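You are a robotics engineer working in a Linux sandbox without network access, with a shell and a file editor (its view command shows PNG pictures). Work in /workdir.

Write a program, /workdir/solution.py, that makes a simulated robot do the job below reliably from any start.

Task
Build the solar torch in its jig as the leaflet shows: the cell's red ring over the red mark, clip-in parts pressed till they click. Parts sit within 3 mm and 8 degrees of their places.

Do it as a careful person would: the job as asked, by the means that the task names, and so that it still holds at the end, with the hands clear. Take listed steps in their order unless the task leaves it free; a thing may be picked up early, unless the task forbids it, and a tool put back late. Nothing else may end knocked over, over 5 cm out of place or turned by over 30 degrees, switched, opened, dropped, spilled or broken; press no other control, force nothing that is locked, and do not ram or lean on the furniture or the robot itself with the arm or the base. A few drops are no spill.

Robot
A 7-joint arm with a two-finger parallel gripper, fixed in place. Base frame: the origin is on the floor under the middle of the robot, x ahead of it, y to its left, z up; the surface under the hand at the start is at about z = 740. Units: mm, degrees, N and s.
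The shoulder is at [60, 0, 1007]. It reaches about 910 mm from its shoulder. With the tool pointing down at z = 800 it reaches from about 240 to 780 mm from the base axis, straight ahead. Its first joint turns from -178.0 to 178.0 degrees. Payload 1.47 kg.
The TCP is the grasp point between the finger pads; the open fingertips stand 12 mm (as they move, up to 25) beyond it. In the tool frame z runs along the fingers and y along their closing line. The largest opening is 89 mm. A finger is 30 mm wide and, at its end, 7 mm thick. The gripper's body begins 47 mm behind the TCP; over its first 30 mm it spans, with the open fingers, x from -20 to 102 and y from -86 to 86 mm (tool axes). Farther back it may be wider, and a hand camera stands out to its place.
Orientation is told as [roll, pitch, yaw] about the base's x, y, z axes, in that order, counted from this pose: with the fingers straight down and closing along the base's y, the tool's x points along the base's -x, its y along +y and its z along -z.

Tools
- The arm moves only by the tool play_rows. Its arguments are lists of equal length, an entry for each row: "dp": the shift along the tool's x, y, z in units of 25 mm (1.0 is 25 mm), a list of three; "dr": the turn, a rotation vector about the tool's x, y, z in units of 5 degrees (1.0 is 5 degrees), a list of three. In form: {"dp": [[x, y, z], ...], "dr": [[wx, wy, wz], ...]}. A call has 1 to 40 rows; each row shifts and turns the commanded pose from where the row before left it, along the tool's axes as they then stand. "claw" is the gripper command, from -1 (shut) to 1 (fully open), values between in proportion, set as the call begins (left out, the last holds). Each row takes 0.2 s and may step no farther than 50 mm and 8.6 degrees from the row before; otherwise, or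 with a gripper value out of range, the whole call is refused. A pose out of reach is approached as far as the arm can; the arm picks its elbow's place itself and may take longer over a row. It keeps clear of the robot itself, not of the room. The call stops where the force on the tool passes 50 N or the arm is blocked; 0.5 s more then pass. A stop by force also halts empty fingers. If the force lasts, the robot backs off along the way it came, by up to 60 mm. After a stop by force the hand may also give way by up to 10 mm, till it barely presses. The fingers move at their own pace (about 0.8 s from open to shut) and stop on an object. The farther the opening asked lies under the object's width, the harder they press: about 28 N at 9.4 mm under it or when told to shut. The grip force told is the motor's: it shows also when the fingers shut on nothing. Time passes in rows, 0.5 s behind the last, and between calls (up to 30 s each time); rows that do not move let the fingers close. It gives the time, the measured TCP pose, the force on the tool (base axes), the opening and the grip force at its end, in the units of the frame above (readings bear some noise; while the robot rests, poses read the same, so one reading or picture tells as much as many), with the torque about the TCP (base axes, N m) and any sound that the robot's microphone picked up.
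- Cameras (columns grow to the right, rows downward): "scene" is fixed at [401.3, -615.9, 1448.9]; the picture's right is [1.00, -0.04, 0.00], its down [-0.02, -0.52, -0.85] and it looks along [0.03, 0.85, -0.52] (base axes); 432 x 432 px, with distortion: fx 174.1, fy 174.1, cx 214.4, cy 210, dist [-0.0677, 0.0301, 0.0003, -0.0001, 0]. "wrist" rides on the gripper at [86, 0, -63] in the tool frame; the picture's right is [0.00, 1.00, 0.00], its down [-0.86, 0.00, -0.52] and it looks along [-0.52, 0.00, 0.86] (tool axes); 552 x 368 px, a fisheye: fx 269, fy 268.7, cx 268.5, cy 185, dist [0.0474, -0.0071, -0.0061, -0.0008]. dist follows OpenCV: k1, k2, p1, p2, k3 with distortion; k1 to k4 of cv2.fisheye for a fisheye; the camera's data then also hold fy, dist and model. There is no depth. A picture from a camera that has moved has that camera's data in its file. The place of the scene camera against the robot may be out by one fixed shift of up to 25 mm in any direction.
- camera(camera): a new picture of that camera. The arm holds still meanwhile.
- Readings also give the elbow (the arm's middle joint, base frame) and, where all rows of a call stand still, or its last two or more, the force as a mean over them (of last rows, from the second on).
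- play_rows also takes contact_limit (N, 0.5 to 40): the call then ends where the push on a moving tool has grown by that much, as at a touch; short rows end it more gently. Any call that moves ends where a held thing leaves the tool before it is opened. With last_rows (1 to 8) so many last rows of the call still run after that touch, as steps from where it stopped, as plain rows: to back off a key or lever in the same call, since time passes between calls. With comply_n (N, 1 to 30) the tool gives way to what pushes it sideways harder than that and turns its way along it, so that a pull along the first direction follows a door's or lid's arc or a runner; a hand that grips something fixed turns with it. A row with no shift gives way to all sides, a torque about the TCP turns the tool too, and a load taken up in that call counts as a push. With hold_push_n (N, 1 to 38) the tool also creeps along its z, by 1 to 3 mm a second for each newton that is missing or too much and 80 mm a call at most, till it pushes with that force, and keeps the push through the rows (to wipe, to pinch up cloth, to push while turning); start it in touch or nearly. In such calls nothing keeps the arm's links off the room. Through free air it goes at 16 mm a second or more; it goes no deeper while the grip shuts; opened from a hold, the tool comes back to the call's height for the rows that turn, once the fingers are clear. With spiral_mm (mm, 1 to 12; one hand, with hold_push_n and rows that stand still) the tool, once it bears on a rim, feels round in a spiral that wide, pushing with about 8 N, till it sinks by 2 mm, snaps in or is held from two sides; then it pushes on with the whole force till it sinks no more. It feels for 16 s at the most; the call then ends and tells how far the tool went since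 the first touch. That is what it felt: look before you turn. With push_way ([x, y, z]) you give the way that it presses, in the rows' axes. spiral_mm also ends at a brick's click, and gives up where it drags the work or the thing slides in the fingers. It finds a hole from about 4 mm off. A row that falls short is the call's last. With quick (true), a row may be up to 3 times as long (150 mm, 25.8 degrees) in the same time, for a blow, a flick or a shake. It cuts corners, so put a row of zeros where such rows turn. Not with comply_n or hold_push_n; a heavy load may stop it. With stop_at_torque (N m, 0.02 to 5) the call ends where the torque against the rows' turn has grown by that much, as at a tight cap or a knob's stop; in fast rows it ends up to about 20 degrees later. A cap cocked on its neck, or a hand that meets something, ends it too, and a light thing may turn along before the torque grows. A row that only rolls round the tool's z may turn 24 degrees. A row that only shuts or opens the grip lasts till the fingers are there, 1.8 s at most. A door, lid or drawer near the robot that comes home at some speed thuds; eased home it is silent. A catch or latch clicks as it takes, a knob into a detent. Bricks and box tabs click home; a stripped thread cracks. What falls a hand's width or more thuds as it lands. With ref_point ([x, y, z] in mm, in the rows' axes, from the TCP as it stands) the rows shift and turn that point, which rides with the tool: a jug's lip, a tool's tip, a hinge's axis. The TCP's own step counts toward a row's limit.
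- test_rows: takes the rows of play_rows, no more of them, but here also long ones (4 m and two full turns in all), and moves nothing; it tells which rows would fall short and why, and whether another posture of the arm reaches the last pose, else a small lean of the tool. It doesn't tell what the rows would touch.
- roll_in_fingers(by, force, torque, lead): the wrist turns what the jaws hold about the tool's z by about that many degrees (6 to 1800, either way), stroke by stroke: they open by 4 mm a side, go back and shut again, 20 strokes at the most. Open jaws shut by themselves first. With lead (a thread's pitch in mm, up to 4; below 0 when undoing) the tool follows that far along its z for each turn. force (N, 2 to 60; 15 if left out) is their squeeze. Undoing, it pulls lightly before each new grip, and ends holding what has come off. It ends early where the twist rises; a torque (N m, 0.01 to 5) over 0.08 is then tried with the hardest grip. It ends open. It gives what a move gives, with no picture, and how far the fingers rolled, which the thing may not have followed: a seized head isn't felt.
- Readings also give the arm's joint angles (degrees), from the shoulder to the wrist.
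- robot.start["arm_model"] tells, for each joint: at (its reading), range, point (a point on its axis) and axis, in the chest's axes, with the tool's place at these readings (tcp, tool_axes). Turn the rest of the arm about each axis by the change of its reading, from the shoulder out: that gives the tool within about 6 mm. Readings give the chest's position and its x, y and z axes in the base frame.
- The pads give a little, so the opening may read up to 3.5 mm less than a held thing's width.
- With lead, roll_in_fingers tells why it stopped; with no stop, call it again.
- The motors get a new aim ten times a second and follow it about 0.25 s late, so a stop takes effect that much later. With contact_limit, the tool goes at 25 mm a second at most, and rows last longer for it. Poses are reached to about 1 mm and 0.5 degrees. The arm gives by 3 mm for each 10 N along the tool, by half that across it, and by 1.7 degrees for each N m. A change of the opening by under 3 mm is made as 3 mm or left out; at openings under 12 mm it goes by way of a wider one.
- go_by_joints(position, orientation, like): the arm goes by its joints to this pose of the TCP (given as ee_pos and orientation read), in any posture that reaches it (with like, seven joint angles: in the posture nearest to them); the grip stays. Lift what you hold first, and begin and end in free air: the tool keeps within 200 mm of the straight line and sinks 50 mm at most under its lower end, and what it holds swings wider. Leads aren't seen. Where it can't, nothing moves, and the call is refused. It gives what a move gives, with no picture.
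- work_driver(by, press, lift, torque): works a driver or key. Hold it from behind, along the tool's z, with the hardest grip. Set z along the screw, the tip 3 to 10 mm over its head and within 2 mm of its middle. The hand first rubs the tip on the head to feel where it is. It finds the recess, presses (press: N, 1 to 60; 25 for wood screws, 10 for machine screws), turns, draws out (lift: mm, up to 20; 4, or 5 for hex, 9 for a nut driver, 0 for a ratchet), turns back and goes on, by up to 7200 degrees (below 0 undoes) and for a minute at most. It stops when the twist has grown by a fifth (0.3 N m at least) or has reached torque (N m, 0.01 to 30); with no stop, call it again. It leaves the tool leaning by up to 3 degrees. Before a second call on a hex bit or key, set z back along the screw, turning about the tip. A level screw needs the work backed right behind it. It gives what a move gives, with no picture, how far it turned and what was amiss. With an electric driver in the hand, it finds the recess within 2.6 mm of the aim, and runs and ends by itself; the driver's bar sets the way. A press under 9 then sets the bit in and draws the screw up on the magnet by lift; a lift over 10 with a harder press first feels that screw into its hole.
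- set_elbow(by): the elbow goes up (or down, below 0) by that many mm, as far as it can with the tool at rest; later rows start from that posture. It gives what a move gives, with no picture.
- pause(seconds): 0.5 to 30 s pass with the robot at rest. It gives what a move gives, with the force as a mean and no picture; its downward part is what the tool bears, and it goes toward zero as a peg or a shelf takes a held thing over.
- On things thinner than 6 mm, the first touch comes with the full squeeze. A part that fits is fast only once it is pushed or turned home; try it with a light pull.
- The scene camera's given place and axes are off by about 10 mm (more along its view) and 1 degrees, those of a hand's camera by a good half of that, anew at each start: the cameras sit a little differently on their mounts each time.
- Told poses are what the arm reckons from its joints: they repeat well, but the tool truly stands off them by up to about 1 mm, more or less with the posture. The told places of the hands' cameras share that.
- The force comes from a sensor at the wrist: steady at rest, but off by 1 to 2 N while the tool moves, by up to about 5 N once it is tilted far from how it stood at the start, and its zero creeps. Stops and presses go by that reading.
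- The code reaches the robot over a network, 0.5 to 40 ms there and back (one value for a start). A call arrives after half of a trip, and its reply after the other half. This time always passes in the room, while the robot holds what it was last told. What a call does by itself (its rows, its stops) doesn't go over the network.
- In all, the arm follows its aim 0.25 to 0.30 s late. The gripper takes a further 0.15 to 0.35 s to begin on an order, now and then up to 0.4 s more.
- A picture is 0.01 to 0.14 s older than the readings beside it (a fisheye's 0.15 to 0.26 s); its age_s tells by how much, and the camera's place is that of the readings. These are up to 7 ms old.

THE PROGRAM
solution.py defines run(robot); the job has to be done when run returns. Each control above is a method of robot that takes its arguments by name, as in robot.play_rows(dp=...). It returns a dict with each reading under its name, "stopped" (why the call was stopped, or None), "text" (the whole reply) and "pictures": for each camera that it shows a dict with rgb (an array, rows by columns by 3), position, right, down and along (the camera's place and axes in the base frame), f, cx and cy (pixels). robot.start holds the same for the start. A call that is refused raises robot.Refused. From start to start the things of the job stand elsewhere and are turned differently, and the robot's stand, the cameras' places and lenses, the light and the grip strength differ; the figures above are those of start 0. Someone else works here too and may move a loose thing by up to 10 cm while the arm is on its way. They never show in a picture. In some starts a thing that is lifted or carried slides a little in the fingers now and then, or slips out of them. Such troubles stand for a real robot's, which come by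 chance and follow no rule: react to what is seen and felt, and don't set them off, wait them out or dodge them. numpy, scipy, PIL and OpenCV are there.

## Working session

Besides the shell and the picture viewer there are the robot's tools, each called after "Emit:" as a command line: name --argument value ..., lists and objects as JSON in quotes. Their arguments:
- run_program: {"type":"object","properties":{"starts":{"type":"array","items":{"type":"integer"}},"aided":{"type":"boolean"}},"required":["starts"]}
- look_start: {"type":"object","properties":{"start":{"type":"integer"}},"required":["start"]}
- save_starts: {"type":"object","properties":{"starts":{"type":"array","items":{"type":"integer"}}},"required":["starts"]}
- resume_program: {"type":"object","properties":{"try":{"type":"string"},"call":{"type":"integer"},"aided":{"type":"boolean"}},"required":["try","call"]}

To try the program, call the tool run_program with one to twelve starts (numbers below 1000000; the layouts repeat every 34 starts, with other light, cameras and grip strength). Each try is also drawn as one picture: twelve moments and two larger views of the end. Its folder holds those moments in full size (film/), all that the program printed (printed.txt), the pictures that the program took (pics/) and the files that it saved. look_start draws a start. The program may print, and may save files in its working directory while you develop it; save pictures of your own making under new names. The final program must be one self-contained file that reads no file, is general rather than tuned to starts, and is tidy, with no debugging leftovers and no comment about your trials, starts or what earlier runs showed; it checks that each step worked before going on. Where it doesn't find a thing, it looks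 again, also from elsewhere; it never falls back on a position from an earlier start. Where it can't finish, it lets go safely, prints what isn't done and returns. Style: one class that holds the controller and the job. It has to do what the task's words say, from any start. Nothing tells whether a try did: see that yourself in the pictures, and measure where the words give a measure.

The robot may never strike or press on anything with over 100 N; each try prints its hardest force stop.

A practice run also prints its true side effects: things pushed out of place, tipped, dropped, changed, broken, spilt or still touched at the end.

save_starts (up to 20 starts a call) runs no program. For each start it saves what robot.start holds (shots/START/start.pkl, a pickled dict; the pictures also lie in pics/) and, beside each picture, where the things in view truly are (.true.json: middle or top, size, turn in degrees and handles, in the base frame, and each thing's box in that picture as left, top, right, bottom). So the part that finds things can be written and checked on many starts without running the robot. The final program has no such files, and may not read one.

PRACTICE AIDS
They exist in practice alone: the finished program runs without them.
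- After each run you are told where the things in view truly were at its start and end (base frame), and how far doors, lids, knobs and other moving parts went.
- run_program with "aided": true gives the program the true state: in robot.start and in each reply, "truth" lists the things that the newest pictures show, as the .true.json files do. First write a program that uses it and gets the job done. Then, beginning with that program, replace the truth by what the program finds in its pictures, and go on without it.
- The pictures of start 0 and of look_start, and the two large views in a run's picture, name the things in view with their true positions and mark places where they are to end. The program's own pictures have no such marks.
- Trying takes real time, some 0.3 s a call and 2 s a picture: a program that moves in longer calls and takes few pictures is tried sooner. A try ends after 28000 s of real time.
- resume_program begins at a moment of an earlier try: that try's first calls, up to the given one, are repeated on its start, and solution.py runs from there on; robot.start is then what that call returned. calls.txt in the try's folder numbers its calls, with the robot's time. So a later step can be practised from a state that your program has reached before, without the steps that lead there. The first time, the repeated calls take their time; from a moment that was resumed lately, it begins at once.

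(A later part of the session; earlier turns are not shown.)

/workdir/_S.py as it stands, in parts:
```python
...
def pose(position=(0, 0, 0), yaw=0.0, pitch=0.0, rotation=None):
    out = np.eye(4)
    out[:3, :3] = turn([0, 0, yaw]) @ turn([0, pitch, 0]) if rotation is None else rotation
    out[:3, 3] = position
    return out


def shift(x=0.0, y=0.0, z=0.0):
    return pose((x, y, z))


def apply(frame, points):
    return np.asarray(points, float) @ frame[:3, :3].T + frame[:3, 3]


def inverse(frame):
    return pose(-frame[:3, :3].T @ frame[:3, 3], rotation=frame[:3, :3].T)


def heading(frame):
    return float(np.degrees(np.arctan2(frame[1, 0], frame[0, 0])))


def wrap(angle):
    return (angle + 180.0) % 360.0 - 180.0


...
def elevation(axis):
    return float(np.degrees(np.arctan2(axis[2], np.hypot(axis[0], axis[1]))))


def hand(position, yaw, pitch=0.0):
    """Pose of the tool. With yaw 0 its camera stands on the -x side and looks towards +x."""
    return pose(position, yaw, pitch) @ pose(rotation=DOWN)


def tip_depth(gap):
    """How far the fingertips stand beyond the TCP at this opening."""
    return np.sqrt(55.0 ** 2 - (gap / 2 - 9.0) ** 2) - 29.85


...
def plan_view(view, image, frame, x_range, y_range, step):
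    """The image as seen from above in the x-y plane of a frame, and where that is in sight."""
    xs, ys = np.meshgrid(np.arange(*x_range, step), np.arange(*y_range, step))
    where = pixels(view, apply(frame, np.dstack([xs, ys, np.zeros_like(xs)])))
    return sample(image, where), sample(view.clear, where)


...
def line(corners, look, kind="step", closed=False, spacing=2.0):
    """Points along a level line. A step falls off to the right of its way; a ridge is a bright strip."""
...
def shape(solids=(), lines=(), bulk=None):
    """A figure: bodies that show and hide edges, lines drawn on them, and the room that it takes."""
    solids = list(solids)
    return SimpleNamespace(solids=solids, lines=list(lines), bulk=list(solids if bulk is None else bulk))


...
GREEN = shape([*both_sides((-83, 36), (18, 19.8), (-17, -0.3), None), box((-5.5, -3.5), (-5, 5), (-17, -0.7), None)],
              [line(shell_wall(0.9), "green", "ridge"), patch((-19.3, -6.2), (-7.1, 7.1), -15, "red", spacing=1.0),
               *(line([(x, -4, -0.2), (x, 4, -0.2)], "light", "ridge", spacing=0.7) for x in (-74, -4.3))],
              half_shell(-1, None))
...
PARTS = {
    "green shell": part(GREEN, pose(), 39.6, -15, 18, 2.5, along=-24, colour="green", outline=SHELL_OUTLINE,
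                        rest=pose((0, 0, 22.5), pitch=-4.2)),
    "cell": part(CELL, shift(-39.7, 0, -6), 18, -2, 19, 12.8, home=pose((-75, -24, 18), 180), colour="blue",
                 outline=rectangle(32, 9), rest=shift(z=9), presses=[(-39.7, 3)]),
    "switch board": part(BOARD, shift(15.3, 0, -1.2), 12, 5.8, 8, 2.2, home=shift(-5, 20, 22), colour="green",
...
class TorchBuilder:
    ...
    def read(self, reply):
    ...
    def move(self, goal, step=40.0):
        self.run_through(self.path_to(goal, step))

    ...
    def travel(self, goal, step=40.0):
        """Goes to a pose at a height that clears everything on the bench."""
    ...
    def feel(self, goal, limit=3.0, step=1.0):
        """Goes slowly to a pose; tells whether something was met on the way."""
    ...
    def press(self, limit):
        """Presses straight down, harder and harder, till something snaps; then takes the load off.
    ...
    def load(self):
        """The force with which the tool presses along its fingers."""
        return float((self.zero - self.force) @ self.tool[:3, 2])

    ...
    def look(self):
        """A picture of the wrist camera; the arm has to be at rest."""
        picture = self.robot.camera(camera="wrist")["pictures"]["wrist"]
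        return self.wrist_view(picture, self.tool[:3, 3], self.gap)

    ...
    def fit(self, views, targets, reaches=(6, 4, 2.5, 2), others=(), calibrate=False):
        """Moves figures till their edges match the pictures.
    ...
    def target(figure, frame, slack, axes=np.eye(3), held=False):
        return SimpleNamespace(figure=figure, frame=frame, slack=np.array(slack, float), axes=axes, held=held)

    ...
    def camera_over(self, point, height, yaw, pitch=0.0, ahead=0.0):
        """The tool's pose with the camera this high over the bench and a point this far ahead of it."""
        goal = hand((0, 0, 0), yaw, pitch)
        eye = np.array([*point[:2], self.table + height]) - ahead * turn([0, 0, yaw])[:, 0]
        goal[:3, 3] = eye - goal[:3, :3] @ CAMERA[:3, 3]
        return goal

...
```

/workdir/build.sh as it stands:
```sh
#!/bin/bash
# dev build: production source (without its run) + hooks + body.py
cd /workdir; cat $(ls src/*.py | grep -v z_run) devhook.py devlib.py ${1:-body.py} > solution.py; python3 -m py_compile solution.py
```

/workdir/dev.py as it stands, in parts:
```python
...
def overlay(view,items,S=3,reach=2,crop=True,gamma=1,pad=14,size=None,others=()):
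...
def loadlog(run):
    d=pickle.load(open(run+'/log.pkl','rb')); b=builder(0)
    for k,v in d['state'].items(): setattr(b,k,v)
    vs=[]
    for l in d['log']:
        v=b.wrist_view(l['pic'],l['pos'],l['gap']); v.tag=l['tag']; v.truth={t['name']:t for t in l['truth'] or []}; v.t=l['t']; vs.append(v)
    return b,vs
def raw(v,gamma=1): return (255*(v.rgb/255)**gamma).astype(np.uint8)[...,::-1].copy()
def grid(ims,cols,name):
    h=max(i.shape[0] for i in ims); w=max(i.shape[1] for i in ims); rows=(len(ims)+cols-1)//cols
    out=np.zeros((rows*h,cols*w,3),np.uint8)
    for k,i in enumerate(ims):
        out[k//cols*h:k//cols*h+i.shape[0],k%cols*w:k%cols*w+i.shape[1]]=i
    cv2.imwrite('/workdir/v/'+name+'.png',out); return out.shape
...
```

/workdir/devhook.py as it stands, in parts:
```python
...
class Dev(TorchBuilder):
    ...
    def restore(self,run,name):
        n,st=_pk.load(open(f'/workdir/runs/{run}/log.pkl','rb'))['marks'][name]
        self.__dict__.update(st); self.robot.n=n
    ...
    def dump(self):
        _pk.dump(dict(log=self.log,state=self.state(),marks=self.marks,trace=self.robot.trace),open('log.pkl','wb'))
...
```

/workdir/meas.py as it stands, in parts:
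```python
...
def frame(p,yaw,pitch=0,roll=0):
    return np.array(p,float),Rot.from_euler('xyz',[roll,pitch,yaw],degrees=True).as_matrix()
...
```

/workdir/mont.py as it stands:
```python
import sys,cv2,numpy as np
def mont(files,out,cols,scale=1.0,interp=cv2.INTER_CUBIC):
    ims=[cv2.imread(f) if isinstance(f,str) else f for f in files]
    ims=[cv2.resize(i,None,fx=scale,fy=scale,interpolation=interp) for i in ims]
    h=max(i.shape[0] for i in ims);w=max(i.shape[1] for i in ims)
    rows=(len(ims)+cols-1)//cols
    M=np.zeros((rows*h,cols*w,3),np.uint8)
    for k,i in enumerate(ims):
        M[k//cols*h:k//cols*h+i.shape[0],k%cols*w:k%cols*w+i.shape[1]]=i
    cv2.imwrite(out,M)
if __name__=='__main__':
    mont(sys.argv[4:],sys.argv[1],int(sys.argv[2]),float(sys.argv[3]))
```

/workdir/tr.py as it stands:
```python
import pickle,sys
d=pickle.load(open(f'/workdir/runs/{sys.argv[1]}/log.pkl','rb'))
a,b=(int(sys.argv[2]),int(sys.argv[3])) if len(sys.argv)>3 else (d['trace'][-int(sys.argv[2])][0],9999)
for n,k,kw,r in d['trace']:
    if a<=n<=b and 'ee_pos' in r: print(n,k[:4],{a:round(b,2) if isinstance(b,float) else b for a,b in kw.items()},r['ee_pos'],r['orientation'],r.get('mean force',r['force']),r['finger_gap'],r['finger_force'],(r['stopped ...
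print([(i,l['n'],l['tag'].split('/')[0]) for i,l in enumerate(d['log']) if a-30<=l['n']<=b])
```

```bash
cd /workdir && cat > t1.py <<'E'
from dev import *
b,vs=loadlog('runs/023_start5')
g=b.fit(vs,[b.target(GREEN,b.torch,(2,2,2,1,1,1))],(4,2.5,2))
ims=[]
for use in ([0],[1],[2],[0,2],[1,2],[0,1,2,3]):
  V=[vs[i] for i in use]
  for n in ('reflector','lens'):
    s=g.frame@PARTS[n].seat; R=[]
    oth=[(GREEN,g.frame)]
    for z in (0,3):
      for p in (-12,-6,0,6,12):
        f=b.fit(V,[b.target(PARTS[n].figure,s@pose((0,0,z),0,p),(1.5,1,1.5,0,4,3),s[:3,:3])],(3,2,2),oth); R.append((f.score,inverse(s)@f.frame,f.frame))
    R.sort(key=lambda r:-r[0]); print(use,n,*[f'{r[0]:.2f} z{r[1][2,3]:.1f} p{-elevation(r[1][:3,0]):.0f} |' for r in R[:7]])
    if len(use)==4: ims+=[overlay(v,[(PARTS[n].figure,R[0][2])],S=5,size=(380,380),others=oth) for v in vs]
grid(ims,4,'a')
E
python3 t1.py
```

```text
[0] reflector 0.41 z-0.1 p12 | 0.33 z2.9 p13 | 0.24 z-0.0 p-6 | 0.23 z-0.0 p-12 | 0.20 z2.7 p-6 | 0.20 z2.6 p-13 | 0.20 z-0.2 p-0 |
[0] lens 0.33 z3.0 p-6 | 0.32 z3.0 p5 | 0.29 z0.0 p-6 | 0.27 z0.0 p6 | 0.27 z3.0 p-0 | 0.24 z0.0 p0 | 0.24 z3.1 p11 |
[1] reflector 0.51 z-0.1 p11 | 0.41 z0.0 p7 | 0.40 z3.4 p6 | 0.39 z3.0 p12 | 0.31 z3.3 p-11 | 0.30 z3.4 p-0 | 0.26 z0.2 p-11 |
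[1] lens 0.54 z3.1 p1 | 0.51 z0.0 p-6 | 0.50 z-0.1 p-0 | 0.50 z-0.0 p5 | 0.41 z3.0 p6 | 0.36 z3.0 p11 | 0.33 z3.1 p-6 |
[2] reflector 0.46 z3.1 p6 | 0.42 z2.7 p-6 | 0.39 z3.1 p-0 | 0.38 z-0.1 p13 | 0.35 z0.4 p-6 | 0.33 z2.6 p-12 | 0.33 z0.2 p6 |
[2] lens 0.76 z2.7 p12 | 0.70 z2.4 p7 | 0.64 z-0.1 p-6 | 0.60 z0.8 p5 | 0.58 z0.3 p-0 | 0.50 z2.7 p0 | 0.48 z0.3 p12 |
[0, 2] reflector 0.40 z-0.1 p13 | 0.33 z3.0 p6 | 0.33 z2.4 p12 | 0.31 z2.7 p-6 | 0.27 z-0.1 p-11 | 0.27 z0.2 p6 | 0.26 z0.3 p-7 |
[0, 2] lens 0.49 z-0.1 p-6 | 0.49 z2.3 p12 | 0.45 z0.8 p6 | 0.45 z2.2 p6 | 0.44 z0.3 p0 | 0.36 z2.5 p-0 | 0.33 z0.1 p11 |
[1, 2] reflector 0.43 z-0.2 p12 | 0.41 z3.1 p9 | 0.40 z3.3 p6 | 0.35 z0.3 p6 | 0.34 z2.5 p-6 | 0.33 z3.1 p-0 | 0.27 z0.1 p-10 |
[1, 2] lens 0.55 z-0.3 p-5 | 0.54 z0.4 p-0 | 0.54 z0.7 p5 | 0.52 z2.9 p1 | 0.50 z2.5 p12 | 0.42 z2.6 p6 | 0.37 z0.2 p-12 |
[0, 1, 2, 3] reflector 0.40 z-0.3 p12 | 0.33 z-0.1 p6 | 0.33 z3.1 p-0 | 0.31 z2.9 p13 | 0.31 z3.3 p6 | 0.31 z2.5 p-5 | 0.28 z0.4 p-6 |
[0, 1, 2, 3] lens 0.46 z-0.2 p-5 | 0.39 z3.1 p12 | 0.38 z0.7 p5 | 0.36 z-0.0 p-12 | 0.36 z0.3 p0 | 0.35 z3.0 p1 | 0.33 z3.3 p6 |
```

View /workdir/v/a.png

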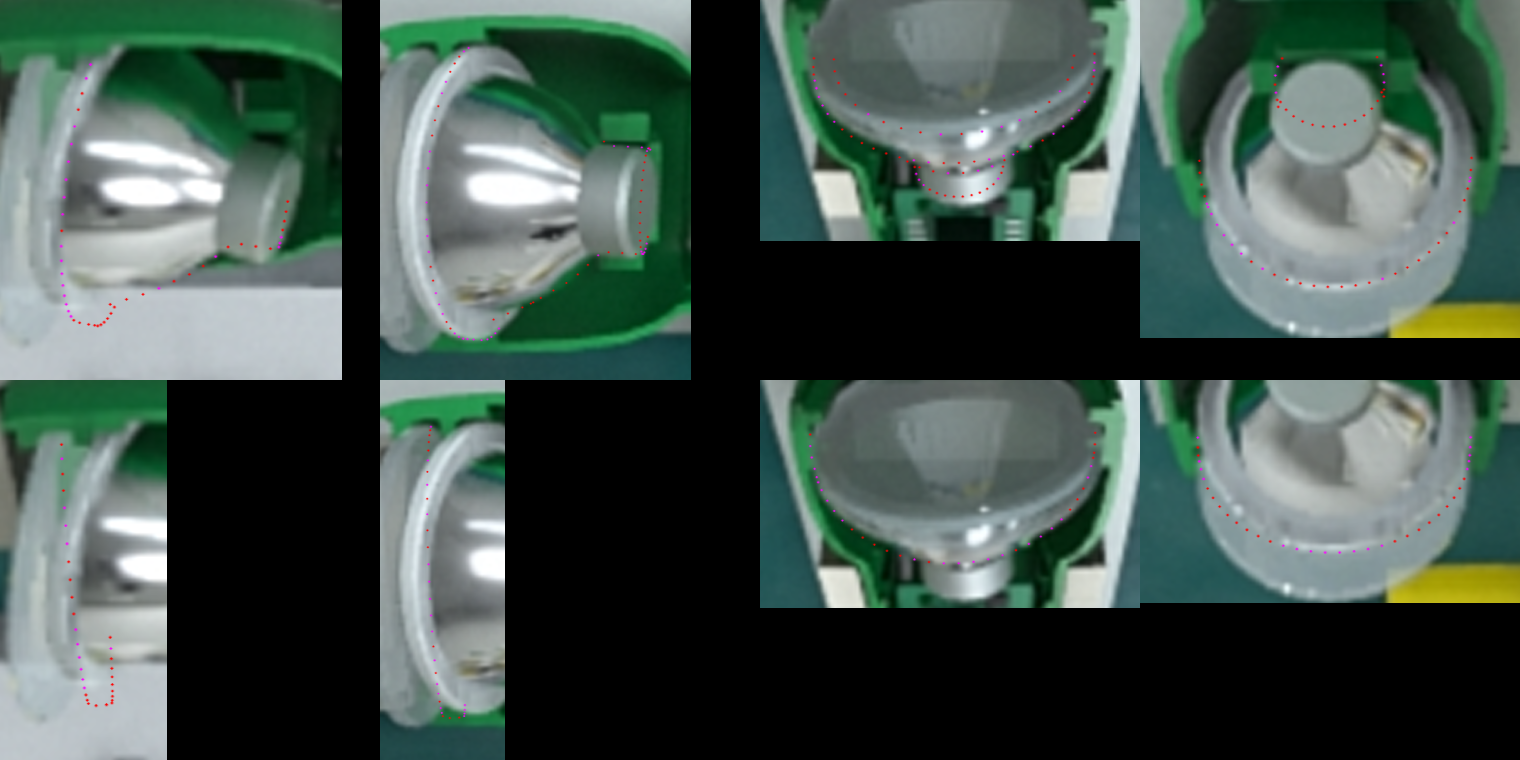

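```bash
cd /workdir && cat > body.py <<'E'
def run(robot):
    b=Dev(robot); b.restore('018_start5','lens'); b.aim=b.tool=pose(robot.start['ee_pos'],rotation=b.tool[:3,:3]); b.read(robot.start); b.aim=b.tool.copy(); b.opening=0
    def tr():
        b.travel(b.camera_over(apply(b.torch,(62,0,0)),170,heading(b.jig)+180,0,40)); b.look()
        print([(t['centre'],t['yaw'],t['tilt'],t['foot_top_z']) for n,t in b.truth.items() if n in('reflector cup','torch lens')])
    try:
        for k in (6,21):
            goal=b.torch@hand((42,0,8+tip_depth(0)),90)
            b.travel(shift(z=22)@goal); b.zero=b.force.copy(); b.feel(shift(z=-5)@goal); print(b.tool[2,3]-goal[2,3])
            s,h=b.press(k); print(s,h-goal[2,3]); b.move(shift(z=24)@b.tool,5); tr()
    finally:
        b.dump()
E
./build.sh; tail -1 runs/024_start5/calls.txt
```

```text
284 460.1 s camera
```

Emit:
resume_program --try "024_start5" --call 283 --aided true

```text
start 5: the program ran to its end; ended at 525 s after 19 calls; force stops 0; side effects: none; picture: runs/025_start5/film.png
truly, at the start (base frame, mm): green torch shell middle [654.0, 245.0, 751.0], turned 3.0 degrees; switch board middle [700.0, 72.0, 769.0], turned -92.0 degrees; reflector cup middle [633.0, 320.0, 753.0], turned -168.0 degrees; torch lens middle [689.0, -37.0, 766.0], turned -92.0 degrees; torch cell middle [658.0, 143.0, 758.0], turned 88.0 degrees; yellow torch shell middle [652.0, -127.0, 753.0], turned -177.0 degrees; narrow solar panel middle [704.0, 142.0, 764.0], turned -92.0 degrees; push button middle [715.0, -14.0, 759.0], turned -49.0 degrees; blue terminal block middle [552.0, -229.0, 755.0], turned -90.0 degrees; yellow fuse middle [552.0, -279.0, 755.0], turned -90.0 degrees; relay middle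 [607.0, -230.0, 761.0], turned -90.0 degrees; green terminal block middle [552.0, -330.0, 755.0], turned 90.0 degrees; grey terminal block middle [607.0, -279.0, 755.0], turned -90.0 degrees; component holder middle [607.0, -280.0, 746.0], turned -90.0 degrees; relay middle [607.0, -330.0, 761.0], turned 90.0 degrees; capacitor middle [662.0, -230.0, 765.0], turned -90.0 degrees
truly, at the end (base frame, mm): green torch shell middle [557.0, 77.0, 768.0], turned -90.0 degrees; switch board middle [557.0, 63.0, 786.0], turned -90.0 degrees; reflector cup middle [557.0, 21.0, 783.0], turned -91.0 degrees; torch lens middle [557.0, 0.0, 780.0], turned -90.0 degrees; torch cell middle [557.0, 117.0, 774.0], turned -90.0 degrees; yellow torch shell middle [652.0, -127.0, 753.0], turned -177.0 degrees; narrow solar panel middle [704.0, 141.0, 764.0], turned -92.0 degrees; push button middle [715.0, -14.0, 759.0], turned -49.0 degrees; torch parts holder middle [680.0, 67.0, 759.0], turned -92.0 degrees; torch leaflet middle [876.0, 120.0, 873.0], turned -92.0 degrees; mirror disc middle [522.0, 386.0, 748.0], turned -90.0 degrees; component holder middle [607.0, -280.0, 746.0], turned -90.0 degrees; thumb bolt middle [723.0, 401.0, 814.0], turned -90.0 degrees; lantern globe middle [522.0, 468.0, 777.0], turned -90.0 degrees; light bar holder middle [617.0, 467.0, 749.0], turned -90.0 degrees; thumb bolt middle [723.0, 453.0, 814.0], turned -90.0 degrees
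-2.992475242782689
False -3.0000942847992746
[([556.0, 22.0, 783.0], -90.0, 38, [749.0, 818.0]), ([556.0, 1.0, 780.0], -90.0, 8, [754.0, 805.0])]
-3.1924752427827343
False -3.0905828759813403
[([557.0, 21.0, 783.0], -91.0, 39, [749.0, 818.0]), ([557.0, 0.0, 780.0], -90.0, 8, [754.0, 805.0])]
```

```bash
cd /workdir && python3 tr.py 025_start5 19 | cut -c1-150; sed -i 's/hand((42,0,8/hand((45.5,0,8/' body.py && ./build.sh
```

```text
Traceback (most recent call last):
  File "/workdir/tr.py", line 3, in <module>
    a,b=(int(sys.argv[2]),int(sys.argv[3])) if len(sys.argv)>3 else (d['trace'][-int(sys.argv[2])][0],9999)
                                                                     ~~~~~~~~~~^^^^^^^^^^^^^^^^^^^
IndexError: list index out of range
```

Emit:
resume_program --try "024_start5" --call 283 --aided true

```text
start 5: the program ran to its end; ended at 524 s after 19 calls; force stops 0; side effects: none; picture: runs/026_start5/film.png
truly, at the start (base frame, mm): green torch shell middle [654.0, 245.0, 751.0], turned 3.0 degrees; switch board middle [700.0, 72.0, 769.0], turned -92.0 degrees; reflector cup middle [633.0, 320.0, 753.0], turned -168.0 degrees; torch lens middle [689.0, -37.0, 766.0], turned -92.0 degrees; torch cell middle [658.0, 143.0, 758.0], turned 88.0 degrees; yellow torch shell middle [652.0, -127.0, 753.0], turned -177.0 degrees; narrow solar panel middle [704.0, 142.0, 764.0], turned -92.0 degrees; push button middle [715.0, -14.0, 759.0], turned -49.0 degrees; blue terminal block middle [552.0, -229.0, 755.0], turned -90.0 degrees; yellow fuse middle [552.0, -279.0, 755.0], turned -90.0 degrees; relay middle [607.0, -230.0, 761.0], turned -90.0 degrees; green terminal block middle [552.0, -330.0, 755.0], turned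 90.0 degrees; grey terminal block middle [607.0, -279.0, 755.0], turned -90.0 degrees; component holder middle [607.0, -280.0, 746.0], turned -90.0 degrees; relay middle [607.0, -330.0, 761.0], turned 90.0 degrees; capacitor middle [662.0, -230.0, 765.0], turned -90.0 degrees
truly, at the end (base frame, mm): green torch shell middle [557.0, 77.0, 768.0], turned -91.0 degrees; switch board middle [557.0, 63.0, 786.0], turned -91.0 degrees; reflector cup middle [556.0, 21.0, 783.0], turned -90.0 degrees; torch lens middle [556.0, 1.0, 780.0], turned -91.0 degrees; torch cell middle [557.0, 117.0, 774.0], turned -90.0 degrees; yellow torch shell middle [652.0, -127.0, 753.0], turned -177.0 degrees; narrow solar panel middle [704.0, 141.0, 764.0], turned -92.0 degrees; push button middle [715.0, -14.0, 759.0], turned -49.0 degrees; torch parts holder middle [680.0, 67.0, 759.0], turned -92.0 degrees; torch leaflet middle [876.0, 120.0, 873.0], turned -92.0 degrees; mirror disc middle [522.0, 386.0, 748.0], turned -90.0 degrees; component holder middle [607.0, -280.0, 746.0], turned -90.0 degrees; thumb bolt middle [723.0, 401.0, 814.0], turned -90.0 degrees; lantern globe middle [522.0, 468.0, 777.0], turned -90.0 degrees; light bar holder middle [617.0, 467.0, 749.0], turned -90.0 degrees; thumb bolt middle [723.0, 453.0, 814.0], turned -90.0 degrees
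4.907524757217288
False 4.90358580984946
[([557.0, 22.0, 783.0], -89.0, 39, [749.0, 818.0]), ([556.0, 1.0, 780.0], -90.0, 8, [754.0, 805.0])]
4.707524757217357
False 4.748114303696411
[([556.0, 21.0, 783.0], -90.0, 39, [749.0, 818.0]), ([556.0, 1.0, 780.0], -91.0, 8, [754.0, 805.0])]
```

```bash
cd /workdir && python3 tr.py 025_start5 0 999 | cut -c1-130|head -12;  python3 tr.py 026_start5 0 999 | cut -c1-130 | tail -9
```

```text
264 play {} [555.7, 38.6, 835.7] [-0.8, -0.4, -0.3] [0.32, 0.26, -0.25] 0.0 21.9  
265 play {'contact_limit': 3.0} [556.1, 40.6, 810.5] [-0.8, -0.4, -0.3] [0.3, 0.4, 0.3] 0.0 21.7 stopped in row 29: the force on t
266 play {} [556.2, 40.6, 810.5] [-0.8, -0.4, -0.3] [0.2, 0.53, 0.05] 0.0 22.1  
267 play {} [556.0, 40.6, 810.4] [-0.9, -0.6, -0.3] [0.48, 0.36, 2.83] 0.0 22.2  
268 play {} [556.0, 40.6, 810.5] [-0.8, -0.4, -0.3] [0.14, 0.54, 0.32] 0.0 21.9  
269 play {} [556.1, 40.5, 834.5] [-0.8, -0.4, -0.3] [0.3, 0.41, -0.31] 0.0 22.2  
270 play {} [555.3, 62.8, 849.0] [-0.1, 0.1, 90.1] [0.36, 0.3, -0.22] 0.0 22.2  
272 play {} [555.5, 40.4, 835.4] [-0.5, 0.0, -0.6] [0.33, 0.23, -0.3] 0.0 22.3  
273 play {'contact_limit': 3.0} [555.2, 39.1, 810.3] [-0.8, -0.2, -0.1] [0.5, 0.6, 0.4] 0.0 21.9 stopped in row 29: the force on t
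274 play {} [555.2, 39.2, 810.3] [-0.8, -0.2, -0.1] [0.34, 0.32, 0.25] 0.0 22.1  
275 play {} [555.4, 39.2, 810.2] [-0.9, -0.4, -0.1] [0.44, -0.27, 3.2] 0.0 21.8  
276 play {} [555.4, 39.2, 810.1] [-1.0, -0.6, -0.1] [-0.4, -0.67, 7.83] 0.0 22.0  
274 play {} [555.2, 35.6, 818.2] [-0.8, 0.0, -0.5] [0.19, 0.39, 0.01] 0.0 22.5  
275 play {} [555.3, 35.7, 818.0] [-0.9, -0.2, -0.6] [0.32, 0.09, 3.18] 0.0 22.2  
276 play {} [555.0, 35.7, 817.9] [-0.9, -0.4, -0.6] [-1.07, 0.62, 8.39] 0.0 22.5  
277 play {} [554.9, 35.7, 817.8] [-0.9, -0.7, -0.6] [-1.36, 0.63, 12.72] 0.0 21.3  
278 play {} [554.9, 35.6, 817.7] [-0.9, -0.8, -0.5] [-3.07, 1.36, 17.74] 0.0 22.0  
279 play {} [555.1, 35.7, 818.0] [-0.8, -0.2, -0.6] [0.46, 0.78, 0.58] 0.0 22.0  
280 play {} [555.7, 35.1, 842.0] [-0.8, -0.2, -0.6] [0.35, 0.5, -0.14] 0.0 21.8  
281 play {} [555.1, 63.2, 848.3] [-0.1, -0.1, 90.4] [0.45, 0.56, -0.18] 0.0 22.4  
[(0, 271, 'tr'), (1, 282, 'tr')]
```

```bash
cd /workdir
cat > t1.py <<'E'
from dev import *
import json
out=[]
for s in range(34):
    T={}
    for f in glob.glob(f'shots/{s}/pics/*.true.json'):
        d=json.load(open(f)); d=d if isinstance(d,list) else d.get('things',d)
        for t in d: T[t['name']]=t
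    y=T['narrow solar panel']['yaw']
    out.append((round(wrap(T['switch board']['yaw']-y)),round(wrap(T['torch cell']['yaw']-y))))
print(out)
b,vs=loadlog('runs/018_start5'); print([(i,v.tag[:8]) for i,v in enumerate(vs)][11:27])
ims=[]
for i,fr,z,e in ((20,b.where['holder']@PARTS['switch board'].home,1.6,(22,22)),(16,b.where['holder']@PARTS['cell'].home,9,(40,20))):
    im=plan_view(vs[i],raw(vs[i],.7),fr@shift(z=z),(-e[0],e[0]),(-e[1],e[1]),.1)[0][::-1].copy()
    for x in range(-40,41,5):
        cv2.line(im,(int((x+e[0])*10),0),(int((x+e[0])*10),12 if x%10 else 25),(0,255,255)); cv2.line(im,(0,int((x+e[1])*10)),(12 if x%10 else 25,int((x+e[1])*10)),(0,255,255))
    ims.append(im)
ims+=[cv2.resize(raw(vs[i],.5)[170:310,200:340],None,fx=3,fy=3) for i in (21,22)]
cv2.imwrite('v/a.png',np.hstack([np.pad(i,((0,440-i.shape[0]),(0,0),(0,0))) for i in ims]))
E
python3 t1.py
```

```text
[(0, -180), (0, -180), (0, -180), (0, -180), (0, -180), (0, -180), (0, -180), (0, -180), (0, -180), (0, -180), (0, -180), (0, -180), (0, -180), (0, -180), (0, -180), (0, -180), (0, -180), (0, -180), (0, -180), (0, -180), (0, -180), (0, -180), (0, -180), (0, -180), (0, -180), (0, -180), (0, -180), (0, -180), (0, -180), (0, -180), (0, -180), (0, -180), (0, -180), (0, -180)]
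[(11, 'overview'), (12, 'view_of/'), (13, 'see_held'), (14, 'see_held'), (15, 'view_of/'), (16, 'view_of/'), (17, 'see_held'), (18, 'see_held'), (19, 'view_of/'), (20, 'view_of/'), (21, 'see_held'), (22, 'see_held'), (23, 'view_of/'), (24, 'view_of/'), (25, 'view_of/'), (26, 'view_of/')]
```

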